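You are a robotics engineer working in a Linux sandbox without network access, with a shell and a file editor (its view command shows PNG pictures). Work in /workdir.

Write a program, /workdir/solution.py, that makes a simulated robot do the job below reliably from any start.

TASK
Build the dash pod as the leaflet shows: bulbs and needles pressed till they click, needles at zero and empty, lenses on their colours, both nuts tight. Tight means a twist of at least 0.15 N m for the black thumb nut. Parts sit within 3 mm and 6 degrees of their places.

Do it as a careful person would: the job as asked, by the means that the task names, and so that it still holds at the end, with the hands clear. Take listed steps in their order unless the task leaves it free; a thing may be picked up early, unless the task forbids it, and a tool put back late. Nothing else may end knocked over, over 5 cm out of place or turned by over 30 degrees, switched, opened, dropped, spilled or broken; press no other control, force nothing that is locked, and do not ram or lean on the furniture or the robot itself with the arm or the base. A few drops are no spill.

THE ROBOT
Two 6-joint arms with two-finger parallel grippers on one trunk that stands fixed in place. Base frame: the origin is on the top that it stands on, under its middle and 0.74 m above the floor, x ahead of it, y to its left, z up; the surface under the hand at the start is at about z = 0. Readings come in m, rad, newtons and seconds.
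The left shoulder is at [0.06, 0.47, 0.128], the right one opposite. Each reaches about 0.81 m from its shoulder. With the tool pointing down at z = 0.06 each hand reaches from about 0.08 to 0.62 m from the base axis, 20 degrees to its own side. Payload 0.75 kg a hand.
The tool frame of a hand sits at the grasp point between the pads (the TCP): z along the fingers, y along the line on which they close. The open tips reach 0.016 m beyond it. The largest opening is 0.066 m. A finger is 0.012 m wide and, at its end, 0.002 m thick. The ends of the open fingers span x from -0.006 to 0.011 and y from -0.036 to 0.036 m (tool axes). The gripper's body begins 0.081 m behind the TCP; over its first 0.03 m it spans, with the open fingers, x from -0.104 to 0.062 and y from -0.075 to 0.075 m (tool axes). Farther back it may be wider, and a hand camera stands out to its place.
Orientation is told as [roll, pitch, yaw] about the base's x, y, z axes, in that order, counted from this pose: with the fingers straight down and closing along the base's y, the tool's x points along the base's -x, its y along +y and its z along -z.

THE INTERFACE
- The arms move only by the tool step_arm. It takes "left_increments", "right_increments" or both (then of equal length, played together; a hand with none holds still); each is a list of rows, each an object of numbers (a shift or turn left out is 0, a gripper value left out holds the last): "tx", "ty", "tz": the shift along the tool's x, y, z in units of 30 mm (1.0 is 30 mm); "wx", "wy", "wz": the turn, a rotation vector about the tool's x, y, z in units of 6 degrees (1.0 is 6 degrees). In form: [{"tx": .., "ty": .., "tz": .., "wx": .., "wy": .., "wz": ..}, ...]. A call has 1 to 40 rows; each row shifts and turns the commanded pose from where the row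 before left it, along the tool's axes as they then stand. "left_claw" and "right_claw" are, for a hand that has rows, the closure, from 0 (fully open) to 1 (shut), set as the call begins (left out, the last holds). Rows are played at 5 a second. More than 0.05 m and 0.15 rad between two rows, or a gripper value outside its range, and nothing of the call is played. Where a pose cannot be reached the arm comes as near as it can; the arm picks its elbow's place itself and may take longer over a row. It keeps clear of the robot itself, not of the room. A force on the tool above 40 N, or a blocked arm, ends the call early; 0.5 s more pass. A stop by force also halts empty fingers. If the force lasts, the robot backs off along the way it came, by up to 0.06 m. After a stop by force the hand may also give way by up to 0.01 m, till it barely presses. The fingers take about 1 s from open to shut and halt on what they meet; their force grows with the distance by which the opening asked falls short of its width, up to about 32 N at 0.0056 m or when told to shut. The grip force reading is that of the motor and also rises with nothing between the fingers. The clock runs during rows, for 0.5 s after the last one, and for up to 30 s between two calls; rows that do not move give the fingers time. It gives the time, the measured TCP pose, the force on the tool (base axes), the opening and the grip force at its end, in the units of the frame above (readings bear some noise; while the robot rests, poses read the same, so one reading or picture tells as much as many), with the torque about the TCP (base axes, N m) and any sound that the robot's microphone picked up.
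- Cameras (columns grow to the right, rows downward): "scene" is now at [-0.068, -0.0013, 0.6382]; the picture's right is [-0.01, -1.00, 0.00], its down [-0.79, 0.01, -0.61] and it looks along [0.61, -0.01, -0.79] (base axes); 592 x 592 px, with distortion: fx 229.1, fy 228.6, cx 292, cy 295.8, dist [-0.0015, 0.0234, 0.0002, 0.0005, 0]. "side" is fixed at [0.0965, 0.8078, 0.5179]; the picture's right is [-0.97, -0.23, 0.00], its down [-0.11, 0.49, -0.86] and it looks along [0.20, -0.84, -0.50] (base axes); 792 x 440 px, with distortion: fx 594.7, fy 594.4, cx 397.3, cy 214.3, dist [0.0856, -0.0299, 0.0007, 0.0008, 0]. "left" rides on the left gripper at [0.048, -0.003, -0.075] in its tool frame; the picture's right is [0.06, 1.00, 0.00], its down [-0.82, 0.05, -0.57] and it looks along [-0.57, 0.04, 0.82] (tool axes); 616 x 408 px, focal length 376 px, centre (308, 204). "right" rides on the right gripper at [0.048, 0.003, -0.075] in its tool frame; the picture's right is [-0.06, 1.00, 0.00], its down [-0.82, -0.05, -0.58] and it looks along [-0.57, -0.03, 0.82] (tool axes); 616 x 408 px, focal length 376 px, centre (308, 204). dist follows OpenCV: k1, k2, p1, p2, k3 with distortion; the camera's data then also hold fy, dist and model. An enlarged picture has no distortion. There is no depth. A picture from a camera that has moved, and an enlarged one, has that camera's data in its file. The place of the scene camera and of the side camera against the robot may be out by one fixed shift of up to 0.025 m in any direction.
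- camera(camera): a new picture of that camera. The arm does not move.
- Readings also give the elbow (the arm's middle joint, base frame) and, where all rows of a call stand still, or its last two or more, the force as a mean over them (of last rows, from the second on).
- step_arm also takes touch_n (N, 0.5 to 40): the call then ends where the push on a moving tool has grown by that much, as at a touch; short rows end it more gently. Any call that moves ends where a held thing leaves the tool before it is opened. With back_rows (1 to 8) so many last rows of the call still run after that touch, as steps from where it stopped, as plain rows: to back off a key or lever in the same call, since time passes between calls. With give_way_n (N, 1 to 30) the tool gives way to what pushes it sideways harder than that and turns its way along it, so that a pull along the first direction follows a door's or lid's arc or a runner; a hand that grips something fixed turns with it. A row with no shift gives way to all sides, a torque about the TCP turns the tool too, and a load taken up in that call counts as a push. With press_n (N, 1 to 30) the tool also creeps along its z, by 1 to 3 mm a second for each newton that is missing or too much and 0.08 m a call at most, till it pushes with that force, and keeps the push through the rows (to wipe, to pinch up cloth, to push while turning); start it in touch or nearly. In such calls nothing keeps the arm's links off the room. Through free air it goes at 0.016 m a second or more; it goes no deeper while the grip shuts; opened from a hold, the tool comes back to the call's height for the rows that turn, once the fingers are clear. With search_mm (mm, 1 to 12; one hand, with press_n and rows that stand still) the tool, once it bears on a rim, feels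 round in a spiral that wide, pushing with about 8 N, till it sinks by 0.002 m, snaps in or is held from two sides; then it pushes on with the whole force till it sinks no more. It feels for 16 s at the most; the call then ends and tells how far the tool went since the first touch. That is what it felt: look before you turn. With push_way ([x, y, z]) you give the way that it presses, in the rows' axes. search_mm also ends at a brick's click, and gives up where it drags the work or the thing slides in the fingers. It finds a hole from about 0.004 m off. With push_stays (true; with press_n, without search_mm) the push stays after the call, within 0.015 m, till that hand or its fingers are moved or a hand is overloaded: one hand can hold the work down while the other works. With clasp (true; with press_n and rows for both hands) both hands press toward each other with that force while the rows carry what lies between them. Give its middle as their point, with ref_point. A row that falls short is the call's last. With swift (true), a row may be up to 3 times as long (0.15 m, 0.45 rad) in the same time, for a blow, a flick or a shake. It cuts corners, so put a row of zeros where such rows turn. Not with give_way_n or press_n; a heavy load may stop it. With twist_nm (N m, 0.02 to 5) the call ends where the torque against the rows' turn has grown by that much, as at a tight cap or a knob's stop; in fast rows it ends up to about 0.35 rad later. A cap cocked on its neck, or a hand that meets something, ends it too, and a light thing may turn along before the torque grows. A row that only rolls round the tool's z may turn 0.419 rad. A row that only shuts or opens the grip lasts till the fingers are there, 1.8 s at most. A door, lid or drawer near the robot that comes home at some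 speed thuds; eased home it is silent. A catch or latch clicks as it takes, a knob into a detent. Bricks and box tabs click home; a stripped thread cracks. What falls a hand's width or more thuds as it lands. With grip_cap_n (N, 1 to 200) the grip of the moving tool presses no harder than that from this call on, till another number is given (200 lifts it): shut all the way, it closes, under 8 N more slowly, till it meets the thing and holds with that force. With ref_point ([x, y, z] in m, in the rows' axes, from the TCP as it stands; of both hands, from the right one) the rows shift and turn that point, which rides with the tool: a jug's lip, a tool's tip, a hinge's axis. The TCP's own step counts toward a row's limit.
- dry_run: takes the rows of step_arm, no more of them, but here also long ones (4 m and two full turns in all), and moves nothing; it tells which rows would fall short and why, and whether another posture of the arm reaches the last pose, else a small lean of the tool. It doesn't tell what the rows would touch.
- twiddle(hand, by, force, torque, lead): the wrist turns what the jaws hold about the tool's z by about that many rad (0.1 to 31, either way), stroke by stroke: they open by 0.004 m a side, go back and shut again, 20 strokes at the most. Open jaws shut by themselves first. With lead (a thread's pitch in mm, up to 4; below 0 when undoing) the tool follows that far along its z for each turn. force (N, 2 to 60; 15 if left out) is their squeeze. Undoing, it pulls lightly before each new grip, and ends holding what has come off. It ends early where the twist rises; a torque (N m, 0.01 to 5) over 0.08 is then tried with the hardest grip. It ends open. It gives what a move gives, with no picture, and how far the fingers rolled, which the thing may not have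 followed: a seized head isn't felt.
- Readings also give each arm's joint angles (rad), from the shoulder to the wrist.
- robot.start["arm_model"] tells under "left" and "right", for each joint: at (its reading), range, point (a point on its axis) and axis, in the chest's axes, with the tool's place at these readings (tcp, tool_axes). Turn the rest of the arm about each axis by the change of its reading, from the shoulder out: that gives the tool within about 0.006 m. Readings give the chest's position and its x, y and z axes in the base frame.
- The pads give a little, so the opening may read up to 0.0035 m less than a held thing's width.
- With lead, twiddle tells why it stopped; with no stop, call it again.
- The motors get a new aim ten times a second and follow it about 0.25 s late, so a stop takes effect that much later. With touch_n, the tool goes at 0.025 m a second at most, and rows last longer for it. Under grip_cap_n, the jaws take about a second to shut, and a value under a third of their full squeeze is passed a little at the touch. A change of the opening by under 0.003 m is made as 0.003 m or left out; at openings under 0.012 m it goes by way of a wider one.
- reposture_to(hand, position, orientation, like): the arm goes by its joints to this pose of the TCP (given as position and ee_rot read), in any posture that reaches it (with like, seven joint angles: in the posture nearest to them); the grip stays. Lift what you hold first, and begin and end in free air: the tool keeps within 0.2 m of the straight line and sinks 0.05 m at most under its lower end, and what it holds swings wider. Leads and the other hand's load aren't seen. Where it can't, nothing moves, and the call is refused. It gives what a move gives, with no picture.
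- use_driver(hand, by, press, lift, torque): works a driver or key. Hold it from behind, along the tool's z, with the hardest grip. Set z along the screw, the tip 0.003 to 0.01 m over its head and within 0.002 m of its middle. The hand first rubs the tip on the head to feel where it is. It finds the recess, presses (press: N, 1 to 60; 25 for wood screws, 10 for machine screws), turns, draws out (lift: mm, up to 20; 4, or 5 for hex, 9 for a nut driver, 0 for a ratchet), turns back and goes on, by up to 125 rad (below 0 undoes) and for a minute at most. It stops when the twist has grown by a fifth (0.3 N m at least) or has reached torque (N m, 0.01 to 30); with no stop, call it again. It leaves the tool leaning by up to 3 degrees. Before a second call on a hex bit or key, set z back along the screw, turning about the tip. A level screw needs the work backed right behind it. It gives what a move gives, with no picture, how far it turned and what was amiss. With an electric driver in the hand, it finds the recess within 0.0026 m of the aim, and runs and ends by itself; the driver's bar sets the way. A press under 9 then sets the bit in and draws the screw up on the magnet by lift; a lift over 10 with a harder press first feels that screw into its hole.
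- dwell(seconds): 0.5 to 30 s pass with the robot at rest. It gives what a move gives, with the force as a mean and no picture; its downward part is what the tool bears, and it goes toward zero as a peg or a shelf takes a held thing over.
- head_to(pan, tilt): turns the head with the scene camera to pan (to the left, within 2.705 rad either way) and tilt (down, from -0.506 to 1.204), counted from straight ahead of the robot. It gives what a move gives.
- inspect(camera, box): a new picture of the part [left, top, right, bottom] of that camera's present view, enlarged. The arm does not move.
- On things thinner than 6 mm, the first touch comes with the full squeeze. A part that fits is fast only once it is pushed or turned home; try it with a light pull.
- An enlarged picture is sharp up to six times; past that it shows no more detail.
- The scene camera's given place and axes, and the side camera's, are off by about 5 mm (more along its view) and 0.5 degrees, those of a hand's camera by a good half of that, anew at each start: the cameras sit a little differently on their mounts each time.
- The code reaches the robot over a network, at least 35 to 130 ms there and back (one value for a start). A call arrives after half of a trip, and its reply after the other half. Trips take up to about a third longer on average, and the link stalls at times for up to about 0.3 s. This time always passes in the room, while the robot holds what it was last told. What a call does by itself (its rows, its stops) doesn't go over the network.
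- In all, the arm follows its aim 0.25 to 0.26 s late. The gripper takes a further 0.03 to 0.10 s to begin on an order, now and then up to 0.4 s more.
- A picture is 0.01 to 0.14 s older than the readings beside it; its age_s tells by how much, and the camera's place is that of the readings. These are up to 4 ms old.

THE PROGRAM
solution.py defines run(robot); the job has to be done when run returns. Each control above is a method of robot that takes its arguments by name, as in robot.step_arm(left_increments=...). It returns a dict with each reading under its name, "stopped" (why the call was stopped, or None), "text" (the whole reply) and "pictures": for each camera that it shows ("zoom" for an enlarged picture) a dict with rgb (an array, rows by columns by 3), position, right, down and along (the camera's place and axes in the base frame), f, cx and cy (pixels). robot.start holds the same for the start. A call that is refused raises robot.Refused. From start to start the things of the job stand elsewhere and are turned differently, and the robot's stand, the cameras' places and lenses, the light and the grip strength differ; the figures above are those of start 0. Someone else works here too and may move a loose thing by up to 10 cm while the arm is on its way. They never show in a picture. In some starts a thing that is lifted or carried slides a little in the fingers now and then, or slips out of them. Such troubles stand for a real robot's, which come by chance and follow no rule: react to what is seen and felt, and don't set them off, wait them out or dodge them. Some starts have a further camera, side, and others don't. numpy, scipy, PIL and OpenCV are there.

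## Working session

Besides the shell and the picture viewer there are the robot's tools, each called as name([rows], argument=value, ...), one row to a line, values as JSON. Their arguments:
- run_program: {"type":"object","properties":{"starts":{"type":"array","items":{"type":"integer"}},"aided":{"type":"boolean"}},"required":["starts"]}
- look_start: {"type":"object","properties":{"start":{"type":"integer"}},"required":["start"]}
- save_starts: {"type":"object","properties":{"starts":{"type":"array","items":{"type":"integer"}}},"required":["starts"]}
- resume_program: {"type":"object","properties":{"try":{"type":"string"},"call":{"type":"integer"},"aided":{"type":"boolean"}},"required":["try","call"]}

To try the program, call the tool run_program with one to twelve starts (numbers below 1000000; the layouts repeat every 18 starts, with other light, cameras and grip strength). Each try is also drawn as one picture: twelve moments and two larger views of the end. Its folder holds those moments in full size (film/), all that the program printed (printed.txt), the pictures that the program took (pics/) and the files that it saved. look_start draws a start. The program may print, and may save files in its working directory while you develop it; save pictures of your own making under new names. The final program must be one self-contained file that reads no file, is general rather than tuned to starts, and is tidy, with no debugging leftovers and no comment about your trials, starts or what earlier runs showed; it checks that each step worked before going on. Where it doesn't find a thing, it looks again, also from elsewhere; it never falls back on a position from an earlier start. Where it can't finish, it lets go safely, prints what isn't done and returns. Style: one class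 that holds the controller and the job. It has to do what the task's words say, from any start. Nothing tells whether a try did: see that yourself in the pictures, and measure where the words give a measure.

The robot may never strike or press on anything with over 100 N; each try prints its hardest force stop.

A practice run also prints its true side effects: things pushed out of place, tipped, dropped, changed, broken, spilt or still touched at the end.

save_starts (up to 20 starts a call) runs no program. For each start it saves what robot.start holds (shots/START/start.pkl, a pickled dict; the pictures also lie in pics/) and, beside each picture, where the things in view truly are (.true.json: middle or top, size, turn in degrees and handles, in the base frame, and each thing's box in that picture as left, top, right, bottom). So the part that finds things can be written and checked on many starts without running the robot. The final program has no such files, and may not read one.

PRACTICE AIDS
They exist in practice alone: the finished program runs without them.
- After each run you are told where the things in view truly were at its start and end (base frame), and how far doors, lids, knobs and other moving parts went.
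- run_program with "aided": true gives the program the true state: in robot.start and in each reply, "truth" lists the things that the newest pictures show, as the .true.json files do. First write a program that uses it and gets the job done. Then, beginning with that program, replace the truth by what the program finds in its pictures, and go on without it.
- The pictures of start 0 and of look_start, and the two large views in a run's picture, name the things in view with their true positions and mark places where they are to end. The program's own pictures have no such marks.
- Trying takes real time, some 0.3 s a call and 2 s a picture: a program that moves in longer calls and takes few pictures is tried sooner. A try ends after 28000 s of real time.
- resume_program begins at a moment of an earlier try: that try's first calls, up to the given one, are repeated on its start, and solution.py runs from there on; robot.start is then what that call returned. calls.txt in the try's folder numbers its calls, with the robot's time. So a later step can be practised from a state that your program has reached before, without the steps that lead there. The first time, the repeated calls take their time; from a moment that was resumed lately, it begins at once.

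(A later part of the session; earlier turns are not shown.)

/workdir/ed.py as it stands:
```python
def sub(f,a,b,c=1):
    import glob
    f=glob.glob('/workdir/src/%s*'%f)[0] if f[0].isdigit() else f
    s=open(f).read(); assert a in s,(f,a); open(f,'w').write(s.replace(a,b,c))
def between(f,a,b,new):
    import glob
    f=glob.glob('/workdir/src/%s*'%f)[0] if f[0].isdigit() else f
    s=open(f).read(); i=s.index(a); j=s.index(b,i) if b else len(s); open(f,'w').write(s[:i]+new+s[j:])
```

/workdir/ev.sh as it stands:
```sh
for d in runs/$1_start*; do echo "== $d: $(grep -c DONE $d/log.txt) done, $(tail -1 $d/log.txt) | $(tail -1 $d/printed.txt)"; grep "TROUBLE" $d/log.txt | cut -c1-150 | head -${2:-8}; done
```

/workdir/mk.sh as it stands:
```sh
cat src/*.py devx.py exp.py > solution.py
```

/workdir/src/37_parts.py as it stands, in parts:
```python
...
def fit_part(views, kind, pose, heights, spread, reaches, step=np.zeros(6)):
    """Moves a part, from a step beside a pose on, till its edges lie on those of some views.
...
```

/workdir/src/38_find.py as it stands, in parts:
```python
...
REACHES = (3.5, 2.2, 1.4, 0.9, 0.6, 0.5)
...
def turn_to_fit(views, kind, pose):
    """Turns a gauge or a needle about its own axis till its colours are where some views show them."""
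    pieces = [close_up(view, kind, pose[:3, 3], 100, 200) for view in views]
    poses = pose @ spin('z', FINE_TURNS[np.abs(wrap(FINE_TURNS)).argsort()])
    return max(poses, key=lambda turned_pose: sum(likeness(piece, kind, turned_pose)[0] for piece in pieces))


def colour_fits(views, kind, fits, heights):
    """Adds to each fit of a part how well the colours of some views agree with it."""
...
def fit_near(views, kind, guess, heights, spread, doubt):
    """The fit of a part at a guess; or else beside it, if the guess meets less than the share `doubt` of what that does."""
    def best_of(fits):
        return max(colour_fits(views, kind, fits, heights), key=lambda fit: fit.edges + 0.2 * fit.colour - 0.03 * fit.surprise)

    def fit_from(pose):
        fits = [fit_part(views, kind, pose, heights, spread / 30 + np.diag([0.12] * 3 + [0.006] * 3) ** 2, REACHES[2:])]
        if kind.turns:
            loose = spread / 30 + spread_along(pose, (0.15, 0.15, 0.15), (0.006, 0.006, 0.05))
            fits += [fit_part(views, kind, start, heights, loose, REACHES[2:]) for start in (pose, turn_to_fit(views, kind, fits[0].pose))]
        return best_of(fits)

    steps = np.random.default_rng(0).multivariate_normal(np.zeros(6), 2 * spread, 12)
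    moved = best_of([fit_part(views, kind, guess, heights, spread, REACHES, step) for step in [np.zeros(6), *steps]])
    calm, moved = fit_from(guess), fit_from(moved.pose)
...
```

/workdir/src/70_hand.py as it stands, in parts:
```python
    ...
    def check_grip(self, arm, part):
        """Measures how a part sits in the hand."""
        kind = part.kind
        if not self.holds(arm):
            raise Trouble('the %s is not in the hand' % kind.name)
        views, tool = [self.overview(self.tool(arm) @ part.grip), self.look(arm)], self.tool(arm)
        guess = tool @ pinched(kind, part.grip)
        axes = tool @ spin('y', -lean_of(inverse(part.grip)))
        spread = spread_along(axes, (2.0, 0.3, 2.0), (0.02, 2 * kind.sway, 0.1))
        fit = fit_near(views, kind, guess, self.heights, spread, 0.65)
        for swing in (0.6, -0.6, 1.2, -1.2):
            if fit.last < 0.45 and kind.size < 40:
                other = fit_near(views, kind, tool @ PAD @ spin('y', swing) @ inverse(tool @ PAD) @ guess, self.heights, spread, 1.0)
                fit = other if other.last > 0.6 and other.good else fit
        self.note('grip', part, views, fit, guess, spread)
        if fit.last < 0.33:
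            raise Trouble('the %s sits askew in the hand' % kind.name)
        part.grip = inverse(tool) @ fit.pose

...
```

```bash
cd /workdir && cat src/75_nut.py src/80_job.py src/35_room.py src/36_grasp.py devx.py
```

```text
    # ------------------------------------------------------------ the nuts

    @staticmethod
    def wound_back(arm, tools):
        """Which of these tool poses leaves the wrist free for a whole stroke."""
        return np.nan_to_num(np.abs(joints_for(arm, tools)[:, 5] - arm.side * STROKE / 2), nan=9.0).argmin()

    def start_nut(self, arm, part, seat):
        """Sets a nut on its stud and turns it till the thread holds it against a light pull."""
        tips = shift(z=THREAD) @ seat @ spin('z', FINE_TURNS)
        tip = tips[self.wound_back(arm, tips @ inverse(part.grip))]
        self.travel(arm, joints_for(arm, shift(z=24.0) @ tip @ inverse(part.grip)))
        self.check_grip(arm, part)
        for _ in range(3):
            self.glide(arm, shift(z=9.0) @ tip @ inverse(part.grip), 5)
            self.check_grip(arm, part)
            self.settle(arm, tip @ inverse(part.grip), (0.6, 0.6, 3), part.grip, 8)
            self.push(arm, tip @ inverse(part.grip), 3)
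            self.note('pushed', arm, part, tip, 3)
            before = self.tool(arm)[2, 3]
            self.roll(arm, STROKE, 0.2)
            self.push(arm, self.tool(arm), -5)
            sunk = before - self.tool(arm)[2, 3]
            self.note('sunk', sunk, arm.force)
            self.ease(arm)
            if sunk > 0:
                arm.held, part.pose, part.clicked = None, shift(z=THREAD - PITCH) @ part.seat, True
                return
            self.glide(arm, shift(z=9.0) @ self.tool(arm), 5)
            self.roll(arm, -STROKE, 0.3)
        raise Trouble('the nut does not take the thread')

    def regrip_nut(self, arm, part):
        """Opens the hand, winds the wrist back and takes hold of the nut on its stud again."""
        tools = part.pose @ shift(z=6.5) @ spin('z', FINE_TURNS) @ DOWN @ shift(-0.7, 0.0, -TIP)
        tool = tools[self.wound_back(arm, tools)]
        self.jaws(arm, 33, rows=4)
        if np.linalg.norm(gap(self.tool(arm), tool)[:3]) < 10:
            self.roll(arm, arm.side * (arm.q[5] - joints_for(arm, tool)[5]), 0.39)
        else:
            self.travel(arm, joints_for(arm, shift(z=25.0) @ tool))
            self.look(arm)
            self.glide(arm, shift(z=8.0) @ tool, 5)
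        self.look(arm)
        self.settle(arm, tool, (1.0, 1.0, 1.5), tries=4)
        self.jaws(arm, 0, rows=5)
        if abs(arm.width - part.kind.width + 1.2) > 2.5:
            raise Trouble('the nut is not between the fingers')
        self.ease(arm)

    def feel_turn(self, arm, twists):
        """One stroke in small steps; says whether it ended because the twist had grown to that of a tight nut."""
        grown = 0.0
        while arm.side * arm.aim_q[5] > -STROKE / 2:
            self.roll(arm, 0.06 if grown > 0.1 else 0.2, 0.25, rest=0)
            before, grown = grown, arm.torque[2] - np.median(twists)
            self.note('twist', '%.2f %.2f lag %.0f' % (arm.torque[2], grown, 1000 * (arm.aim_q - arm.q)[5]), self.tool(arm)[:3, 3])
            if grown > TIGHT + 0.1 or min(before, grown) > TIGHT + 0.03:
                return True
            twists += [arm.torque[2]] * int(grown < 0.1)
        return False

    def tighten(self, part):
        """Runs a nut down its thread, stroke by stroke, till it is tight."""
        arm, twists = self.arms[int(part.seat[1, 3] < 0)], []
        arm = min(self.arms, key=lambda other: (self.parked(other), other is not arm))
        self.remap()
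        for _ in range(12):
            self.regrip_nut(arm, part)
            left = part.pose[2, 3] - part.seat[2, 3]
            if left > 2 * PITCH:
                self.roll(arm, STROKE, 0.3)
                twists.append(arm.torque[2])
                self.note('stroke', left, arm.torque[2], self.tool(arm)[:3, 3])
            elif self.feel_turn(arm, twists or [arm.torque[2]]):
                part.pose = part.seat
                self.ease(arm)
                self.jaws(arm, 33, rows=4)
                self.glide(arm, shift(z=30.0) @ self.tool(arm))
                return self.check_seat(arm, part)
            part.pose = shift(z=max(left - PITCH * STROKE / (2 * np.pi), 0.0)) @ part.seat
            self.ease(arm)
        raise Trouble('the nut does not get tight')

    # ------------------------------------------------------------ the job

    def next_part(self):
        return next((part for part in self.parts if not part.done), self.parts[-1])

    def mount(self, part):
        """Does what is still to be done for a part to be in its seat and fast."""
        self.get_ready()
        if any(part is other for other in self.lost()):
            self.hunt(part)
        if not part.clicked and (part.pose is None or not self.seated(part)):
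            self.bring(part)
        if part.kind.name == 'nut':
            self.tighten(part)
        if part.kind.clicks and not part.clicked and self.seated(part):
            self.press(part)
        if not (part.clicked if part.kind.clicks else self.seated(part)):
            raise Trouble('the %s is not home in its seat' % part.kind.name)
        part.done = True

    def withdraw(self, arm):
        """Gets a hand clear of the work; it keeps a part only if it still has a proper hold of it."""
        if self.parked(arm) and arm.held is None:
            return
        if not self.holds(arm):
            arm.held = None
            self.jaws(arm, min(66.0, arm.width + 2 * PLAY + 2), rows=4)
        self.glide(arm, raised(self.tool(arm), np.clip(130 - self.tool(arm)[2, 3], 5, 60)), 6, free=False)

    def recover(self, tries):
        """Gets ready for another try: a part that is still held is put down after two failures."""
        for arm in self.arms:
            self.shunned.append(self.tool(arm))
            self.withdraw(arm)
            if arm.held is not None and tries > 1:
                self.remap()
                self.set_down(arm, arm.held)
        if all(arm.held is None for arm in self.arms):
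            self.survey()

    def persist(self, step, limit):
        """Tries a step again and again, with ever more varied grasps; says whether it worked."""
        self.shunned = []
        for tries in range(limit):
            self.unrest = 1.5 * max(tries - 1, 0)
            try:
                if tries and self.leaflet is not None:
                    self.recover(tries)
                step()
                return True
            except (Trouble, self.robot.Refused) as trouble:
                print('Trouble: %s' % trouble)
                self.note('TROUBLE', trouble)
        return False

    def get_ready(self):
        """Finds the bench and the parts and calibrates the hands, as far as that is still to be done."""
        if self.leaflet is None:
            for arm in self.arms:
                self.park(arm)
            self.find_bench()
            self.survey()
        for arm in self.arms:
            if arm.white is None:
                self.calibrate(arm)

    def leave(self):
        """Puts down what is still held and takes both hands away."""
        for arm in self.arms:
            if arm.held is not None:
                self.remap()
                self.set_down(arm, arm.held)
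        for arm in self.arms:
            self.park(arm)

    def build(self):
        for part in self.parts:
            if not self.persist(lambda: self.mount(part), 12):
                break
        self.persist(self.leave, 3)
        missing = [part.kind.name for part in self.parts if not (part.done and self.seated(part))]
        print('Not done: ' + ', '.join(missing) if missing else 'The dash pod is built.')


# ---------------------------------------------------------------- room for the hand

MARGINS = (1, 2, 3, 5, 8, 12)


def box_skin(low, high, spacing):
    """Points over the surface of a box."""
    axes = [np.linspace(a, b, int(np.ceil((b - a) / spacing)) + 1) for a, b in zip(low, high)]
    grid = np.stack(np.meshgrid(*axes), -1).reshape(-1, 3)
    return grid[np.any((grid == low) | (grid == high), 1)]


def finger_skin(levels, spacing):
    """Points round a finger at these distances along it."""
    corners, rings = FINGER.reshape(-1, 4, 3)[::-1], []
    for z in levels:
        x1, y0, x0, y1 = [np.interp(z, corners[:, 0, 2], corners[:, i, j]) for i, j in ((0, 0), (0, 1), (3, 0), (3, 1))]
        skin = box_skin((x0, y0, z), (x1, y1, z), spacing)
        rings.append(skin[np.any((skin[:, :2] == (x0, y0)) | (skin[:, :2] == (x1, y1)), 1)])
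    return np.vstack(rings)


FINGER_END = finger_skin([15.9, 13, 10, 6, 2, -3, -8, -14, -20, -27], 5.0)
FINGER_ROOT = finger_skin([-36, -46, -62, -80], 18.0)
HAND_BODY = [box_skin((-34, -75, -112), (34, 75, -81), 20), box_skin((34, -14, -95), (62, 14, -70), 28),
             box_skin((-104, -26, -140), (-34, 26, -92), 20), box_skin((-34, -30, -235), (34, 30, -112), 34)]


def widen(heights):
    """The height map with everything on it grown sideways by each of the margins."""
    kernels = [np.ones((3, 3), np.uint8), cv2.getStructuringElement(cv2.MORPH_CROSS, (3, 3))]
    grown = {}
    for margin in range(1, MARGINS[-1] + 1):
        heights = cv2.dilate(heights, kernels[margin % 2])
        if margin in MARGINS:
            grown[margin] = heights
    return grown


def headroom(heights, tools, points):
    """How high the lowest of these points of a tool stays over a height map."""
    points = carry(tools.astype(np.float32), points.astype(np.float32))
    return (points[..., 2] - height_at(heights, points)).min(-1)


def bulk(width):
    return np.vstack(HAND_BODY + on_fingers(FINGER_ROOT, width))


def room(grown, tools, width):
    """The margin (mm) that a hand keeps from all things at each of these poses; 0 where it has none."""
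    margins = np.zeros(len(tools))
    fingers = np.vstack(on_fingers(FINGER_END, width))
    alive = np.flatnonzero(headroom(grown[1], tools, fingers) > 0.5)
    alive = alive[headroom(grown[8], tools[alive], bulk(width)) > 4]
    for margin in MARGINS[:-1]:
        alive = alive[headroom(grown[margin], tools[alive], fingers) > 0.5]
        margins[alive] = margin
    return margins


def berth(side, q, width):
    """How far a hand stays outside the space that the robot keeps free round its shoulder."""
    x, y, z = np.moveaxis(carry(forward(side, q).astype(np.float32), np.float32(bulk(width))), -1, 0)
    return np.maximum(np.hypot(x - 60, y - 470 * side) - 97, z - 250).min(-1)


def aloft(grown, tools, width, load=np.zeros((0, 3))):
    """How high a hand and its load stay over everything near them."""
    points = np.vstack([bulk(width), *on_fingers(FINGER_END[::3], width), load])
    return headroom(grown[12], tools, points)


# ---------------------------------------------------------------- grasps

TIP, PAD_MIDDLE, PLAY, BUMP = 15.9, 3.4, 3.0, 25.0
TURNS = np.radians(np.arange(0, 360, 15))
FINE_TURNS = np.radians(np.arange(0, 360, 3))
LEANS = np.radians([0, 180] + [lean * way for lean in (10, 20, 30, 38, 45, 52, 70, 90, 110, 128, 142, 160) for way in (1, -1)])
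LEAN_LIMITS = np.radians([-52, 39])
PROBES = np.array([(along, across, 0.0) for along, across in [(0, 0)] * 4 + [
    (1.4, 0), (-1.4, 0), (0, 1.2), (0, -1.2), (2.8, 0), (-2.8, 0), (0, 0), (4.2, 0), (-4.2, 0)]])
PAD = shift(PAD_MIDDLE, 0.0, TIP - 3)


def opening(width):
    """How wide the fingers stand before they take something this wide, and after they let it go."""
    return min(66.0, max(width + 2 * PLAY, 14.0))


def by_ends(grasps):
    """Whether the fingers close along a part's axis."""
    return np.abs(grasps[..., 2, 1]) > 0.7


def grasp_table(kind):
    """Tool poses in a part's frame, by turn about its axis and by variant, and how poorly each holds it."""
    low, high = kind.band
    heights = np.linspace(low + 2.5, high - 2.5, 3 if high - low < 15 else 4)
    lean, height, depth = (values.ravel() for values in np.meshgrid(LEANS, heights, (1.5, 4.5), indexing='ij'))
    across = np.where((lean == 0) & (kind.name == 'nut'), 0.0, PAD_MIDDLE)
    variants = shift(z=height) @ spin('y', lean) @ DOWN @ shift(-across, 0.0, depth - TIP)
    line = carry(inverse(variants), np.linspace((0, 0, low), (0, 0, high), int(2 * (high - low))))
    back = TIP - line[..., 2]
    touch = 0.5 * ((back > 0) & (back < 12) & (np.abs(line[..., 0] - PAD_MIDDLE) < 5 + 0.2 * back)).sum(1)
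    costs = np.where(touch >= 4, 12 / np.maximum(touch, 1), np.inf) + 0.1 * (4.5 - depth)
    if kind.round:
        way, across, depth = (values.ravel() for values in np.meshgrid((1, -1), (-3, 0, 3), (2.5, 4.5)))
        ends = shift(z=kind.length / 2) @ spin('x', way * np.pi / 2) @ shift(across - PAD_MIDDLE, 0.0, depth - TIP)
        variants, costs = np.vstack([variants, ends]), np.r_[costs, 3 + 0.5 * np.abs(across) - 0.4 * depth]
    grasps = shift(*kind.pivot) @ spin('z', TURNS)[:, None] @ variants
    costs = np.tile(costs, (len(TURNS), 1))
    if kind.name == 'cover':
        costs[np.abs(np.cos(TURNS)) > 0.01] = np.inf
        costs[:, np.cos(lean) < 0] = np.inf
    fingers = np.vstack([finger for width in (opening(kind.width), kind.width + 1) for finger in on_fingers(FINGER_END[::2], width)])
    for piece in kind.pieces:
        if piece.corners[:, 0].max() > kind.width / 2 + 1 and piece.corners[:, 2].max() < 31:
            for turn in range(len(TURNS)):
                alive = np.flatnonzero(np.isfinite(costs[turn]))
                gaps = outside(piece.planes, carry(grasps[turn, alive], fingers)).min(1, initial=9.0)
                costs[turn, alive] += np.where(gaps > 1.0, 1.5 / np.maximum(gaps, 1.0), np.inf)
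    return grasps, costs


def lean_of(grasps):
    """The angle, about the line on which the fingers close, between a tool and a part's axis."""
    return np.arctan2(grasps[..., 2, 0], -grasps[..., 2, 2]) * ~by_ends(grasps)


def level(kind, pose):
    """A round part's pose, turned about its own axis till its y axis lies level."""
    return pose @ spin('z', kind.round * np.arctan2(pose[2, 1], pose[2, 0]))


def pinched(kind, grip):
    """How a part ends in the hand, once the fingers have squared and centred it."""
    ends = by_ends(inverse(grip))
    middle = shift(*kind.pivot, kind.length / 2 if ends else np.mean(kind.band))
    pose = grip @ middle
    line = pose[:3, 0 if kind.name == 'cover' else 2]
    turn = np.cross(line, unit(line * ((0, 1, 0) if ends or kind.name == 'cover' else (1, 0, 1))))
    return nudge(pose, np.r_[0, -pose[1, 3], 0, turn]) @ inverse(middle)


def over_top(kind, pose, grasp):
    """How far a hand has to be drawn up from a grasp for its fingertips to be over the part."""
    skin = carry(pose, kind.skin)
    tips = carry(pose @ grasp, np.vstack(on_fingers(FINGER[:4], 0.0)))
    near = np.linalg.norm(skin[:, :2] - tips[:, :2].mean(0), axis=1) < kind.width / 2 + 8
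    return max(skin[near, 2].max() + 2 - tips[:, 2].min(), 7.0)


def raised(tool, height):
    """A tool's pose drawn up by a height (or by many), along the faces of its fingers if they slant."""
    way = unit(np.array([0, 0, 1.0]) - (abs(tool[2, 1]) > 0.1) * tool[2, 1] * tool[:3, 1])
    return shift(*np.multiply.outer(way, height)) @ tool


import zlib,resource,pickle,time,os,json
np.set_printoptions(precision=2,suppress=True,linewidth=200)
MR=np.array([1,1,1,1e3,1e3,1e3]); DG=np.array([1,1,1,57.3,57.3,57.3])
ORG={s:o for ss,o in (((0,7,10,14),(350,-10)),((1,2,13,16),(350,-60)),((4,6,8),(350,40)),((3,11),(350,90)),((9,17),(250,-10)),((12,),(300,-10)),((5,),(300,40)),((15,),(300,40))) for s in ss}
def overlay(view,kind,pose,H,size=300):
    e=shown_edges(view,kind,pose,H); c=project(view,carry(pose,kind.skin)); s=np.ptp(c,axis=0).max()*1.5+20; lo=(c.min(0)+c.max(0))/2-s/2; sc=size/s
    im=cv2.warpAffine((255*(view.image[:,:,::-1]/255)**.8).astype(np.uint8),np.array([[sc,0,-lo[0]*sc],[0,sc,-lo[1]*sc]]),(size,size),flags=cv2.INTER_CUBIC)
    for a in (project(view,e[:,:3])-lo)*sc: cv2.circle(im,tuple((a*16).astype(int).tolist()),8,(0,255,0),-1,cv2.LINE_AA,4)
    return im
def pack(v): return dict(vars(v),image=cv2.imencode('.jpg',v.image.round().astype(np.uint8),[1,97])[1],covered=cv2.imencode('.png',v.covered)[1],sighting=None)
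def unpack(d): return Record(**dict(d,image=cv2.imdecode(d['image'],1).astype(np.float32),covered=cv2.imdecode(d['covered'],0)))
class Dev(DashPodBuilder):
    keep=False
    def __init__(s,robot):
        s.st=int(os.getcwd().split('start')[-1]); s.log=[]; s.t0=time.time(); s.f=open('log.txt','w'); s.n=0; os.makedirs('ov',exist_ok=True)
        if 'left' not in robot.start.get('pictures',{}):
            robot.start['pictures']={c:robot.camera(camera=c)['pictures'][c] for c in('left','right')}
        super().__init__(robot)
    def p(s,*a): print('%.0f'%s.reply['time'],*a,file=s.f,flush=True)
    def take_in(s,reply):
        super().take_in(reply)
        x={k:v for k,v in reply.items() if not k.startswith(('left_','right_','chest','head','left j','right j')) and k not in('time','text','pictures','truth','arm_model') and v and k!='arm_model'}
        x={k:v for k,v in x.items() if k not in('arm_model','stops so far') and 'joints allow' not in k}
        if x: s.p('   REPLY',x)
    def note(s,tag,*a):
        if not isinstance(tag,str):
            view,expected=a; s.p('   look',tag.name,'share %.2f'%view.share,gap(expected,view.pose)*MR); return
        if tag in('refit','grip','seat'):
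            part,views,fit,old,spread=a; pose,share=fit.pose,fit.share; M=shift(*part.kind.middle); s.n+=1
            if s.keep or share<.5: s.log.append(dict(kind='fit',n=s.n,tag=tag,name=part.kind.name,views=[pack(v) for v in views],H=zlib.compress(s.heights.astype(np.float16).tobytes(),1),old=old,new=pose,spread=spread,truth=s.near(part,pose)))
            im=np.hstack([overlay(v,part.kind,pose,s.heights,240) for v in views]); cv2.putText(im,'%d %s %.2f'%(s.n,tag,share),(3,30),0,.5,(0,0,255),1); cv2.imwrite('ov/%03d.jpg'%s.n,im)
            s.p(tag,'#%d'%s.n,part.kind.name,'s%.2f l%.2f c%.2f'%(share,fit.last,fit.colour),[len(shown_edges(v,part.kind,pose,s.heights)) for v in views],'moved',(gap(old@M,pose@M)*DG).round(1),'at',pose[:3,3].round(1),s.err(part,pose))
        elif tag=='found':
            part,view,fit=a; s.n+=1; im=overlay(view,part.kind,fit.pose,s.heights); cv2.putText(im,'%d found %.2f %.2f'%(s.n,fit.share,fit.colour),(3,14),0,.5,(0,0,255),1); cv2.imwrite('ov/%03d.jpg'%s.n,im)
            s.p('found #%d'%s.n,part.kind.name,carry(fit.pose,part.kind.middle[None])[0],'lean %.0f share %.2f col %.2f'%(np.degrees(np.arccos(np.clip(fit.pose[2,2],-1,1))),fit.share,fit.colour))
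        elif tag in('at grasp','closed'): s.p(tag,gap(a[1],s.tool(a[0]))*DG,'w %.1f'%a[0].width,'F',a[0].force)
        elif tag in('over','pushed'): s.log.append(dict(kind='push',tag=tag,F=a[3:],**{k:getattr(a[0],k) for k in('side','q','aim_q','force','torque','lag')})); s.p(tag,*a[3:],gap(a[2],s.tool(a[0])@a[1].grip)*DG,'w %.1f'%a[0].width,'F',a[0].force)
        else: s.p(tag,*a)
    last={}
    def snap(s,camera,box=None):
        r=s.robot.camera(camera=camera) if box is None else s.robot.inspect(camera=camera,box=[float(e) for e in box])
        tr=r.get('truth'); s.last=(tr['things'] if isinstance(tr,dict) else tr) or []
        return r['pictures'][camera if box is None else 'zoom']
    def near(s,part,pose):
        names={'bulb':'dash bulb','nut':'black thumb nut','cover':'dash pod cover'}; n=names.get(part.kind.name,part.kind.name.replace(' lens',' lamp lens'))
        c=carry(pose,part.kind.middle[None])[0]
        return min((dict(c=np.array(t['centre'])*1e3-np.r_[ORG[s.st%18],0],tilt=t.get('tilt'),yaw=t.get('yaw')) for t in s.last if t['name']==n),key=lambda t:np.linalg.norm(t['c']-c),default=None)
    def err(s,part,pose):
        t=s.near(part,pose)
        if not t: return ''
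        e=carry(pose,part.kind.middle[None])[0]-t['c']
        return 'err %s tilt %.0f/%s yaw %.0f/%s%s'%(e.round(1),np.degrees(np.arccos(np.clip(pose[2,2],-1,1))),t['tilt'],np.degrees(np.arctan2(pose[1,0],pose[0,0])),t['yaw'],' BAD'*int(np.linalg.norm(e)>2.5))
    def truth(s):
        tr=s.robot.camera(camera='scene')['truth']; tr=tr['things'] if isinstance(tr,dict) else tr
        for t in tr: t['c']=np.array(t['centre'])*1e3-np.r_[ORG[s.st%18],0]
        return tr
    def mount(s,part):
        s.p('=====',part.kind.name); super().mount(part); M=shift(*part.kind.middle); s.p('DONE',part.kind.name,gap(part.seat@M,part.pose@M)*DG,'real %.0f cpu %.0f'%(time.time()-s.t0,time.process_time()))
    def panorama(s):
        v=super().panorama(); cv2.imwrite('ov/pano_%04d.jpg'%s.reply['time'],cv2.resize(v.image[:,:,::-1].astype(np.uint8),None,fx=.6,fy=.6,interpolation=cv2.INTER_AREA)); return v
    def save(s): pickle.dump(s.log,open('log.pkl','wb'))
    def dump(s):
        s.take_in(s.robot.dwell(seconds=0.5)); s.p('DUMP',s.reply['time'])
        d=dict(arms=[dict(vars(a),held=[p is a.held for p in s.parts]) for a in s.arms],other={k:v for k,v in vars(s).items() if k in('ground','scene','leaflet')},parts=[{k:v for k,v in vars(p).items() if k not in('kind','seat')} for p in s.parts])
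        d['other']['ground']=s.ground.astype(np.float16)
        import gzip; pickle.dump(d,gzip.open('st_%.1f.pkl'%s.reply['time'],'wb',1))
    def load(s):
        import glob,gzip
        f=min(sorted(glob.glob('/workdir/runs/*_start%d/st_*.pkl'%s.st))[::-1],key=lambda f:abs(float(f.split('st_')[-1][:-4])-s.reply['time'])); s.p('LOAD',f); d=pickle.load(gzip.open(f,'rb')); vars(s).update(d['other']); s.ground=s.ground.astype(np.float32)
        for a,b in zip(s.arms+s.parts,d['arms']+d['parts']): vars(a).update(b)
        for a in s.arms: a.held=next((p for p,h in zip(s.parts,a.held) if h),None)
        s.remap()
    def begin(s):
        if s.robot.start['time']>5: return s.load()
        s.get_ready()
        s.dump()
    def tr(s,part):
        names={'bulb':'dash bulb','nut':'black thumb nut','cover':'dash pod cover'}; n=names.get(part.kind.name,part.kind.name.replace(' lens',' lamp lens'))
        c=carry(part.seat if part.pose is None else part.pose,part.kind.middle[None])[0]
        t=min((t for t in s.truth() if t['name']==n),key=lambda t:np.linalg.norm(t['c']-c),default=None)
        s.p('TRUTH',n,*((t['c'],t['tilt'],t['yaw']) if t else ()),'clicked',part.clicked)
```

```bash
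cd /workdir && cat t2.py fn.py fn4.py exp.py; python fn4.py 031 59 115
```

```text
from fn import *
OFFS={'long needle':(1.3,.1,.2),'short needle':(.7,-1.55,.1)}
def er(e,pose):
    x=errs(e.kind,pose,e.truth); x[:3]-=pose[:3,:3]@np.array(OFFS.get(e.name,(0,0,0))); return x
def bad(e): return np.linalg.norm(e[:2])>1.8 or abs(e[2])>2.2 or abs(e[3])>6 or abs(e[4])>3
R=lambda e:' '.join('%.0f'%x for x in e)
n=0
for st in map(int,sys.argv[2:]):
    for e in entries(sys.argv[1],st):
        if not e.truth: continue
        f=fit_near(e.views,e.kind,e.old,e.H,e.spread,.65 if e.tag=='grip' else .97); n+=1
        a,g=er(e,f.pose),er(e,e.old)
        if bad(a) and (not bad(g) or 'needle' in e.name) or (f.last<.36 and not bad(a)): print(st,e.n,e.tag,e.name[:6],e.truth['tilt'],'| guess',R(g),'| near',R(a),'%.2f %.2f %.2f'%(f.share,f.last,f.colour),flush=True)
print(n)
import sys,pickle,zlib,time
exec(open('/workdir/solution.py').read())
KINDS={p.kind.name:p.kind for p in parts_list()}
def entries(run,st):
    for e in pickle.load(open('/workdir/runs/%s_start%d/log.pkl'%(run,st),'rb')):
        if e['kind']=='fit':
            yield Record(**dict(e,st=st,kind=KINDS[e['name']],views=[unpack(v) for v in e['views']],H=np.frombuffer(zlib.decompress(e['H']),np.float16).reshape(MAP_SHAPE).astype(np.float32)))
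OFF={'short needle':160,'long needle':225,'fuel gauge':0,'speedometer':180,'cover':90}
def errs(kind,pose,t):
    if not t: return np.full(5,np.nan)
    e=carry(pose,kind.middle[None])[0]-t['c']; tilt=np.degrees(np.arccos(np.clip(pose[2,2],-1,1)))
    off=OFF.get(kind.name); dy=0 if off is None or t['tilt']>20 else (np.degrees(np.arctan2(pose[1,0],pose[0,0]))-t['yaw']-off+180)%360-180
    return np.r_[e,tilt-t['tilt'],dy]
from fn import *
st=int(sys.argv[2]); ns=list(map(int,sys.argv[3:])); rows=[]
for e in entries(sys.argv[1],st):
    if e.n in ns:
        ims=[]
        for v in e.views:
            c=project(v,carry(e.new,e.kind.middle[None]))[0]; s=90*v.f/np.linalg.norm(v.pose[:3,3]-e.new[:3,3])*(2 if v is e.views[0] else .7); sc=300/s; M=np.array([[sc,0,150-c[0]*sc],[0,sc,150-c[1]*sc]])
            im=cv2.warpAffine((255*(v.image[:,:,::-1]/255)**.8).astype(np.uint8),M,(300,300),flags=cv2.INTER_CUBIC); cv=cv2.warpAffine(v.covered,M,(300,300),flags=cv2.INTER_NEAREST)
            cv2.drawContours(im,cv2.findContours(cv,cv2.RETR_LIST,cv2.CHAIN_APPROX_NONE)[0],-1,(255,0,255),1)
            for a in project(v,shown_edges(v,e.kind,e.new,e.H)[:,:3])@M[:,:2].T+M[:,2]: cv2.circle(im,tuple((a*16).astype(int).tolist()),8,(0,255,0),-1,cv2.LINE_AA,4)
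            cv2.putText(im,'%d %s'%(e.n,e.tag),(3,14),0,.5,(0,0,255),1); ims.append(im)
        rows.append(np.vstack((ims+[ims[0]*0])[:2]))
cv2.imwrite('tmp/a.png',np.hstack(rows))
def run(robot):
    d=Dev(robot); d.keep=True
    try: d.build()
    finally: d.p('END real %.0f cpu %.0f'%(time.time()-d.t0,time.process_time()),'rss',resource.getrusage(0).ru_maxrss//1000); d.save()
```

View /workdir/tmp/a.png

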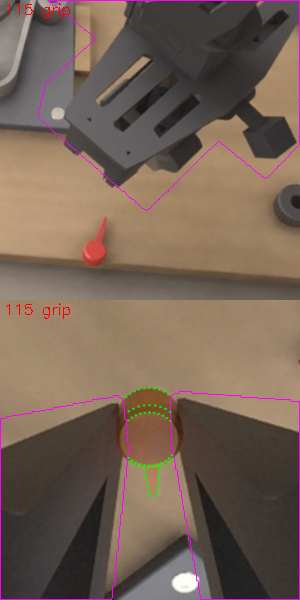

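```bash
cd /workdir && cat > t.py <<'EOF'
from ed import *
sub('38',"""            fits += [fit_part(views, kind, start, heights, loose, REACHES[2:]) for start in (pose, turn_to_fit(views, kind, fits[0].pose))]
        return best_of(fits)
""","""            fits += [fit_part(views, kind, start, heights, loose, REACHES[2:]) for start in (pose, turn_to_fit(views, kind, fits[0].pose))]
            if colour_fits(views, kind, fits, heights)[2].colour < max(0.2, fits[1].colour + 0.02):
                fits.pop()
        return best_of(fits)
""")
sub('70',"fit = fit_near(views, kind, guess, self.heights, spread, 0.65)","fit = fit_near(views, kind, guess, self.heights, spread, 0.65 if kind.turns else 0.58)")
EOF
python t.py && sh mk.sh && sed -i 's/\.65 if e.tag==.grip. else/(.65 if e.kind.turns else .58) if e.tag=="grip" else/' t2.py && (time python t2.py 031 54 59 > tmp/o1.txt & python t2.py 029 64 66 > tmp/o2.txt; wait; cat tmp/o1.txt tmp/o2.txt)
```

```text
54 227 seat nut 0 | guess 1 0 0 0 0 | near 0 0 0 0 0 0.47 0.30 0.31
59 123 grip long n 11 | guess 1 -1 -2 -10 0 | near 1 -2 -2 -10 0 0.71 0.76 0.79
59 124 grip long n 9 | guess 1 -1 -1 -8 -0 | near 1 -1 -1 -9 -0 0.77 0.84 0.77
59 125 grip long n 10 | guess 1 -1 -2 -9 1 | near 1 -1 -2 -9 1 0.75 0.82 0.84
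59 142 seat nut 0 | guess 0 -1 0 0 0 | near -0 -1 -0 0 0 0.48 0.27 0.27
289
64 173 seat long n 180 | guess 117 72 38 -180 0 | near 118 72 39 -179 0 0.20 0.20 -1.00
64 196 seat long n 180 | guess 125 31 38 -180 0 | near 126 31 39 -179 0 0.20 0.20 -1.00
64 205 seat long n 0 | guess 137 47 38 0 -77 | near 138 47 39 1 -70 0.21 0.21 -1.00
64 230 seat nut 0 | guess 1 -1 0 0 0 | near 0 -1 -0 0 0 0.53 0.35 0.33
66 133 seat nut 0 | guess 2 1 0 0 0 | near 1 1 -1 0 0 0.35 0.34 0.75
283
real	1m46.247s
user	1m44.891s
sys	0m0.240s
```

run_program(starts=[57,64,65,72,84,85], aided=true)

```text
start 57: the program ran to its end; ended at 574 s after 425 calls; force stops 0; side effects: none; picture: runs/032_start57/film.png
truly, at the start (base frame, m): green lamp lens middle [0.345, 0.353, 0.027], turned -5.0 degrees; blue lamp lens middle [0.311, 0.24, 0.027], turned 27.0 degrees; red lamp lens middle [0.307, 0.466, 0.01], turned 2.0 degrees; orange lamp lens middle [0.315, 0.302, 0.027], turned -90.0 degrees; speedometer middle [0.41, 0.283, 0.027], turned -90.0 degrees; fuel gauge middle [0.403, 0.436, 0.027], turned -60.0 degrees; dash pod cover middle [0.447, -0.243, 0.031], turned 4.0 degrees; dash bulb middle [0.256, 0.428, 0.018], turned -86.0 degrees; dash bulb middle [0.201, 0.314, 0.006], turned -154.0 degrees; dash bulb middle [0.215, 0.265, 0.018], turned 45.0 degrees; dash bulb middle [0.25, 0.275, 0.025], turned -90.0 degrees; dash bulb middle [0.224, 0.207, 0.018], turned -23.0 degrees; long needle middle [0.171, 0.017, 0.005], turned -56.0 degrees; short needle middle [0.255, -0.069, 0.017], turned -150.0 degrees; black thumb nut middle [0.255, -0.205, 0.019], turned 11.0 degrees; black thumb nut middle [0.309, -0.183, 0.019], turned -175.0 degrees
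truly, at the end (base frame, m): green lamp lens middle [0.345, 0.353, 0.027], turned -5.0 degrees; blue lamp lens middle [0.311, 0.24, 0.027], turned 27.0 degrees; red lamp lens middle [0.307, 0.466, 0.01], turned 2.0 degrees; orange lamp lens middle [0.315, 0.302, 0.027], turned -90.0 degrees; speedometer middle [0.41, 0.283, 0.027], turned -90.0 degrees; fuel gauge middle [0.403, 0.436, 0.027], turned -60.0 degrees; dash pod cover middle [0.447, -0.243, 0.031], turned 4.0 degrees; dash bulb middle [0.323, 0.107, 0.039], turned -166.0 degrees; dash bulb middle [0.201, 0.314, 0.006], turned -154.0 degrees; dash bulb middle [0.323, 0.073, 0.039], turned 164.0 degrees; dash bulb middle [0.323, 0.039, 0.039], turned 79.0 degrees; dash bulb middle [0.356, 0.073, 0.039], turned 75.0 degrees; long needle middle [0.171, 0.017, 0.005], turned -56.0 degrees; short needle middle [0.255, -0.069, 0.017], turned -150.0 degrees; black thumb nut middle [0.255, -0.205, 0.019], turned 11.0 degrees; black thumb nut middle [0.309, -0.183, 0.019], turned -175.0 degrees
Trouble: no grasp was found for the bulb
Trouble: no grasp was found for the bulb
Trouble: no grasp was found for the bulb
Trouble: no grasp was found for the bulb
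Trouble: no grasp was found for the bulb
Trouble: no grasp was found for the bulb
Trouble: no grasp was found for the bulb
Trouble: no grasp was found for the bulb
Trouble: no grasp was found for the bulb
Trouble: no grasp was found for the bulb
Trouble: no grasp was found for the bulb
Trouble: no grasp was found for the bulb
Not done: bulb, orange lens, red lens, blue lens, green lens, fuel gauge, speedometer, short needle, long needle, cover, nut, nut

start 64: the program ran to its end; ended at 1726 s after 1027 calls; force stops 0; side effects: none; picture: runs/032_start64/film.png
truly, at the start (base frame, m): green lamp lens middle [0.326, 0.24, 0.027], turned -112.0 degrees; blue lamp lens middle [0.315, 0.15, 0.027], turned -90.0 degrees; red lamp lens middle [0.38, 0.332, 0.027], turned 27.0 degrees; orange lamp lens middle [0.315, 0.202, 0.027], turned -90.0 degrees; speedometer middle [0.43, 0.166, 0.027], turned 51.0 degrees; fuel gauge middle [0.508, 0.283, 0.021], turned -131.0 degrees; dash pod cover middle [0.411, -0.248, 0.034], turned -90.0 degrees; dash bulb middle [0.196, 0.322, 0.006], turned 24.0 degrees; dash bulb middle [0.271, 0.269, 0.018], turned 1.0 degrees; dash bulb middle [0.273, 0.212, 0.018], turned -23.0 degrees; dash bulb middle [0.218, 0.176, 0.018], turned 77.0 degrees; dash bulb middle [0.225, 0.125, 0.018], turned 6.0 degrees; long needle middle [0.186, -0.208, 0.005], turned 97.0 degrees; short needle middle [0.266, -0.195, 0.017], turned 41.0 degrees; black thumb nut middle [0.242, -0.357, 0.019], turned -1.0 degrees; black thumb nut middle [0.295, -0.33, 0.019], turned -48.0 degrees
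truly, at the end (base frame, m): green lamp lens middle [0.322, 0.041, 0.041], turned -48.0 degrees; blue lamp lens middle [0.322, 0.007, 0.041], turned -25.0 degrees; red lamp lens middle [0.323, -0.027, 0.041], turned 46.0 degrees; orange lamp lens middle [0.322, -0.061, 0.041], turned -22.0 degrees; speedometer middle [0.375, 0.019, 0.041], turned -91.0 degrees; fuel gauge middle [0.381, -0.064, 0.041], turned -90.0 degrees; dash pod cover middle [0.36, -0.011, 0.06], turned -90.0 degrees; dash bulb middle [0.323, -0.027, 0.039], turned -135.0 degrees; dash bulb middle [0.323, 0.041, 0.039], turned 59.0 degrees; dash bulb middle [0.322, 0.007, 0.039], turned 105.0 degrees; dash bulb middle [0.322, -0.061, 0.039], turned 61.0 degrees; dash bulb middle [0.355, -0.027, 0.039], turned 150.0 degrees; long needle middle [0.369, 0.021, 0.055], turned -90.0 degrees; short needle middle [0.382, -0.056, 0.055], turned -91.0 degrees; black thumb nut middle [0.375, -0.106, 0.072], turned -105.0 degrees; black thumb nut middle [0.376, 0.086, 0.072], turned -24.0 degrees
The dash pod is built.

start 65: the program ran to its end; ended at 1689 s after 1072 calls; force stops 0; side effects: none; picture: runs/032_start65/film.png
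truly, at the start (base frame, m): green lamp lens middle [0.32, 0.392, 0.027], turned -47.0 degrees; blue lamp lens middle [0.315, 0.25, 0.027], turned -90.0 degrees; red lamp lens middle [0.291, 0.467, 0.01], turned 0.0 degrees; orange lamp lens middle [0.357, 0.339, 0.027], turned -175.0 degrees; speedometer middle [0.381, 0.263, 0.027], turned -22.0 degrees; fuel gauge middle [0.505, 0.405, 0.021], turned -93.0 degrees; dash pod cover middle [0.411, -0.148, 0.034], turned -90.0 degrees; dash bulb middle [0.245, 0.433, 0.018], turned -37.0 degrees; dash bulb middle [0.276, 0.377, 0.018], turned -45.0 degrees; dash bulb middle [0.165, 0.35, 0.006], turned 146.0 degrees; dash bulb middle [0.273, 0.311, 0.018], turned 40.0 degrees; dash bulb middle [0.227, 0.277, 0.018], turned 23.0 degrees; long needle middle [0.216, -0.067, 0.017], turned -26.0 degrees; short needle middle [0.277, -0.147, 0.017], turned -162.0 degrees; black thumb nut middle [0.212, -0.184, 0.019], turned -150.0 degrees; black thumb nut middle [0.312, -0.233, 0.019], turned 136.0 degrees
truly, at the end (base frame, m): green lamp lens middle [0.322, 0.141, 0.041], turned -148.0 degrees; blue lamp lens middle [0.322, 0.107, 0.041], turned -34.0 degrees; red lamp lens middle [0.322, 0.073, 0.041], turned 105.0 degrees; orange lamp lens middle [0.322, 0.039, 0.041], turned -93.0 degrees; speedometer middle [0.375, 0.119, 0.041], turned -90.0 degrees; fuel gauge middle [0.381, 0.036, 0.041], turned -91.0 degrees; dash pod cover middle [0.359, 0.089, 0.06], turned -90.0 degrees; dash bulb middle [0.355, 0.072, 0.039], turned 59.0 degrees; dash bulb middle [0.322, 0.106, 0.039], turned -30.0 degrees; dash bulb middle [0.322, 0.038, 0.039], turned 82.0 degrees; dash bulb middle [0.322, 0.14, 0.039], turned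 -135.0 degrees; dash bulb middle [0.322, 0.072, 0.039], turned 177.0 degrees; long needle middle [0.369, 0.122, 0.055], turned -90.0 degrees; short needle middle [0.381, 0.044, 0.055], turned -90.0 degrees; black thumb nut middle [0.375, -0.007, 0.072], turned -133.0 degrees; black thumb nut middle [0.375, 0.185, 0.072], turned 106.0 degrees
Trouble: something is in the way of the right hand
Trouble: something is in the way of the right hand
Trouble: something is in the way of the right hand
The dash pod is built.

start 72: the program ran to its end; ended at 1585 s after 970 calls; force stops 0; side effects: none; picture: runs/032_start72/film.png
truly, at the start (base frame, m): green lamp lens middle [0.337, 0.254, 0.027], turned -94.0 degrees; blue lamp lens middle [0.315, 0.15, 0.027], turned -90.0 degrees; red lamp lens middle [0.383, 0.328, 0.027], turned 93.0 degrees; orange lamp lens middle [0.315, 0.202, 0.027], turned -90.0 degrees; speedometer middle [0.41, 0.183, 0.027], turned -90.0 degrees; fuel gauge middle [0.457, 0.352, 0.023], turned -56.0 degrees; dash pod cover middle [0.411, -0.248, 0.034], turned -90.0 degrees; dash bulb middle [0.275, 0.292, 0.018], turned 176.0 degrees; dash bulb middle [0.196, 0.265, 0.012], turned 180.0 degrees; dash bulb middle [0.25, 0.215, 0.025], turned -90.0 degrees; dash bulb middle [0.223, 0.147, 0.018], turned 2.0 degrees; dash bulb middle [0.216, 0.093, 0.018], turned 51.0 degrees; long needle middle [0.236, -0.131, 0.017], turned 52.0 degrees; short needle middle [0.255, -0.231, 0.017], turned -90.0 degrees; black thumb nut middle [0.25, -0.285, 0.019], turned -90.0 degrees; black thumb nut middle [0.301, -0.282, 0.019], turned 84.0 degrees
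truly, at the end (base frame, m): green lamp lens middle [0.322, 0.04, 0.041], turned -24.0 degrees; blue lamp lens middle [0.322, 0.006, 0.041], turned -6.0 degrees; red lamp lens middle [0.322, -0.028, 0.041], turned 166.0 degrees; orange lamp lens middle [0.322, -0.062, 0.041], turned -3.0 degrees; speedometer middle [0.375, 0.019, 0.041], turned -90.0 degrees; fuel gauge middle [0.381, -0.064, 0.041], turned -89.0 degrees; dash pod cover middle [0.361, -0.01, 0.06], turned -90.0 degrees; dash bulb middle [0.355, -0.028, 0.039], turned 164.0 degrees; dash bulb middle [0.322, 0.006, 0.039], turned -165.0 degrees; dash bulb middle [0.322, -0.062, 0.039], turned 64.0 degrees; dash bulb middle [0.322, 0.04, 0.039], turned -166.0 degrees; dash bulb middle [0.322, -0.028, 0.039], turned -165.0 degrees; long needle middle [0.369, 0.022, 0.055], turned -90.0 degrees; short needle middle [0.381, -0.056, 0.055], turned -89.0 degrees; black thumb nut middle [0.375, -0.107, 0.072], turned -6.0 degrees; black thumb nut middle [0.375, 0.085, 0.072], turned -79.0 degrees
The dash pod is built.

start 84: the program ran to its end; ended at 1574 s after 962 calls; force stops 0; side effects: none; picture: runs/032_start84/film.png
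truly, at the start (base frame, m): green lamp lens middle [0.287, 0.283, 0.027], turned 34.0 degrees; blue lamp lens middle [0.265, 0.15, 0.027], turned -90.0 degrees; red lamp lens middle [0.326, 0.338, 0.027], turned 118.0 degrees; orange lamp lens middle [0.253, 0.224, 0.027], turned -163.0 degrees; speedometer middle [0.345, 0.2, 0.027], turned -108.0 degrees; fuel gauge middle [0.433, 0.355, 0.022], turned 72.0 degrees; dash pod cover middle [0.347, -0.27, 0.034], turned 90.0 degrees; dash bulb middle [0.212, 0.348, 0.006], turned -177.0 degrees; dash bulb middle [0.2, 0.255, 0.025], turned -90.0 degrees; dash bulb middle [0.172, 0.192, 0.018], turned 33.0 degrees; dash bulb middle [0.2, 0.175, 0.025], turned -90.0 degrees; dash bulb middle [0.228, 0.145, 0.018], turned 75.0 degrees; long needle middle [0.14, -0.074, 0.005], turned 21.0 degrees; short needle middle [0.207, -0.147, 0.017], turned 99.0 degrees; black thumb nut middle [0.2, -0.285, 0.019], turned -90.0 degrees; black thumb nut middle [0.255, -0.305, 0.019], turned -90.0 degrees
truly, at the end (base frame, m): green lamp lens middle [0.272, 0.041, 0.041], turned 10.0 degrees; blue lamp lens middle [0.272, 0.007, 0.041], turned -52.0 degrees; red lamp lens middle [0.272, -0.027, 0.041], turned -165.0 degrees; orange lamp lens middle [0.272, -0.061, 0.041], turned 4.0 degrees; speedometer middle [0.325, 0.018, 0.041], turned -90.0 degrees; fuel gauge middle [0.331, -0.063, 0.041], turned -90.0 degrees; dash pod cover middle [0.31, -0.011, 0.06], turned -90.0 degrees; dash bulb middle [0.305, -0.028, 0.039], turned 25.0 degrees; dash bulb middle [0.272, 0.006, 0.039], turned 46.0 degrees; dash bulb middle [0.272, -0.062, 0.039], turned 71.0 degrees; dash bulb middle [0.272, -0.028, 0.039], turned -166.0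 degrees; long needle middle [0.319, 0.021, 0.055], turned -90.0 degrees; short needle middle [0.331, -0.056, 0.055], turned -90.0 degrees; black thumb nut middle [0.325, -0.107, 0.072], turned 133.0 degrees; black thumb nut middle [0.325, 0.085, 0.072], turned -67.0 degrees
The dash pod is built.

start 85: the program ran to its end; ended at 1933 s after 1117 calls; force stops 1, the hardest at 40 N; side effects: none; picture: runs/032_start85/film.png
truly, at the start (base frame, m): green lamp lens middle [0.302, 0.217, 0.027], turned -67.0 degrees; blue lamp lens middle [0.315, 0.1, 0.027], turned -90.0 degrees; red lamp lens middle [0.315, 0.256, 0.027], turned -90.0 degrees; orange lamp lens middle [0.315, 0.152, 0.027], turned -90.0 degrees; speedometer middle [0.432, 0.114, 0.027], turned -81.0 degrees; fuel gauge middle [0.384, 0.263, 0.027], turned 145.0 degrees; dash pod cover middle [0.493, -0.369, 0.031], turned 9.0 degrees; dash bulb middle [0.278, 0.261, 0.018], turned 9.0 degrees; dash bulb middle [0.25, 0.205, 0.025], turned -90.0 degrees; dash bulb middle [0.25, 0.165, 0.025], turned -90.0 degrees; dash bulb middle [0.2, 0.107, 0.009], turned 153.0 degrees; dash bulb middle [0.193, 0.086, 0.006], turned 150.0 degrees; long needle middle [0.193, -0.189, 0.005], turned -7.0 degrees; short needle middle [0.285, -0.252, 0.017], turned 112.0 degrees; black thumb nut middle [0.192, -0.326, 0.012], turned 96.0 degrees; black thumb nut middle [0.323, -0.446, 0.007], turned 3.0 degrees
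truly, at the end (base frame, m): green lamp lens middle [0.322, -0.009, 0.041], turned 38.0 degrees; blue lamp lens middle [0.321, -0.043, 0.041], turned -151.0 degrees; red lamp lens middle [0.321, -0.077, 0.041], turned 23.0 degrees; orange lamp lens middle [0.322, -0.111, 0.041], turned 5.0 degrees; speedometer middle [0.374, -0.031, 0.041], turned -90.0 degrees; fuel gauge middle [0.381, -0.112, 0.041], turned -91.0 degrees; dash pod cover middle [0.359, -0.06, 0.06], turned -90.0 degrees; dash bulb middle [0.321, -0.077, 0.039], turned 165.0 degrees; dash bulb middle [0.354, -0.077, 0.039], turned 169.0 degrees; dash bulb middle [0.321, -0.111, 0.039], turned -170.0 degrees; dash bulb middle [0.321, -0.009, 0.039], turned -135.0 degrees; dash bulb middle [0.321, -0.043, 0.039], turned 77.0 degrees; long needle middle [0.368, -0.028, 0.055], turned -90.0 degrees; short needle middle [0.381, -0.105, 0.055], turned -91.0 degrees; black thumb nut middle [0.374, 0.036, 0.072], turned -155.0 degrees; black thumb nut middle [0.374, -0.156, 0.072], turned -42.0 degrees
Trouble: the left arm cannot reach its goal
Trouble: the right arm was stopped: stopped in row 7 (right hand): the force on the tool passed its limit at 40 N (the readings are from after the stop); the commanded pose is now the measured one
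The dash pod is built.
```

```bash
cd /workdir && sh ev.sh 032 2>&1 | cut -c1-200 | head -90
```

```text
== runs/032_start57: 4 done, 516 END real 751 cpu 92 rss 339 | Not done: bulb, orange lens, red lens, blue lens, green lens, fuel gauge, speedometer, short needle, long needle, cover, nut, nut
516 TROUBLE no grasp was found for the bulb
516 TROUBLE no grasp was found for the bulb
516 TROUBLE no grasp was found for the bulb
516 TROUBLE no grasp was found for the bulb
516 TROUBLE no grasp was found for the bulb
516 TROUBLE no grasp was found for the bulb
516 TROUBLE no grasp was found for the bulb
516 TROUBLE no grasp was found for the bulb
== runs/032_start64: 16 done, 1726 END real 2524 cpu 97 rss 273 | The dash pod is built.
== runs/032_start65: 16 done, 1689 END real 2465 cpu 94 rss 293 | The dash pod is built.
1505 TROUBLE something is in the way of the right hand
1537 TROUBLE something is in the way of the right hand
1569 TROUBLE something is in the way of the right hand
== runs/032_start72: 16 done, 1585 END real 2303 cpu 94 rss 271 | The dash pod is built.
== runs/032_start84: 16 done, 1574 END real 2366 cpu 91 rss 269 | The dash pod is built.
== runs/032_start85: 16 done, 1932 END real 2904 cpu 118 rss 325 | The dash pod is built.
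558 TROUBLE the left arm cannot reach its goal
1739 TROUBLE the right arm was stopped: stopped in row 7 (right hand): the force on the tool passed its limit at 40 N (the readings are from after the
```

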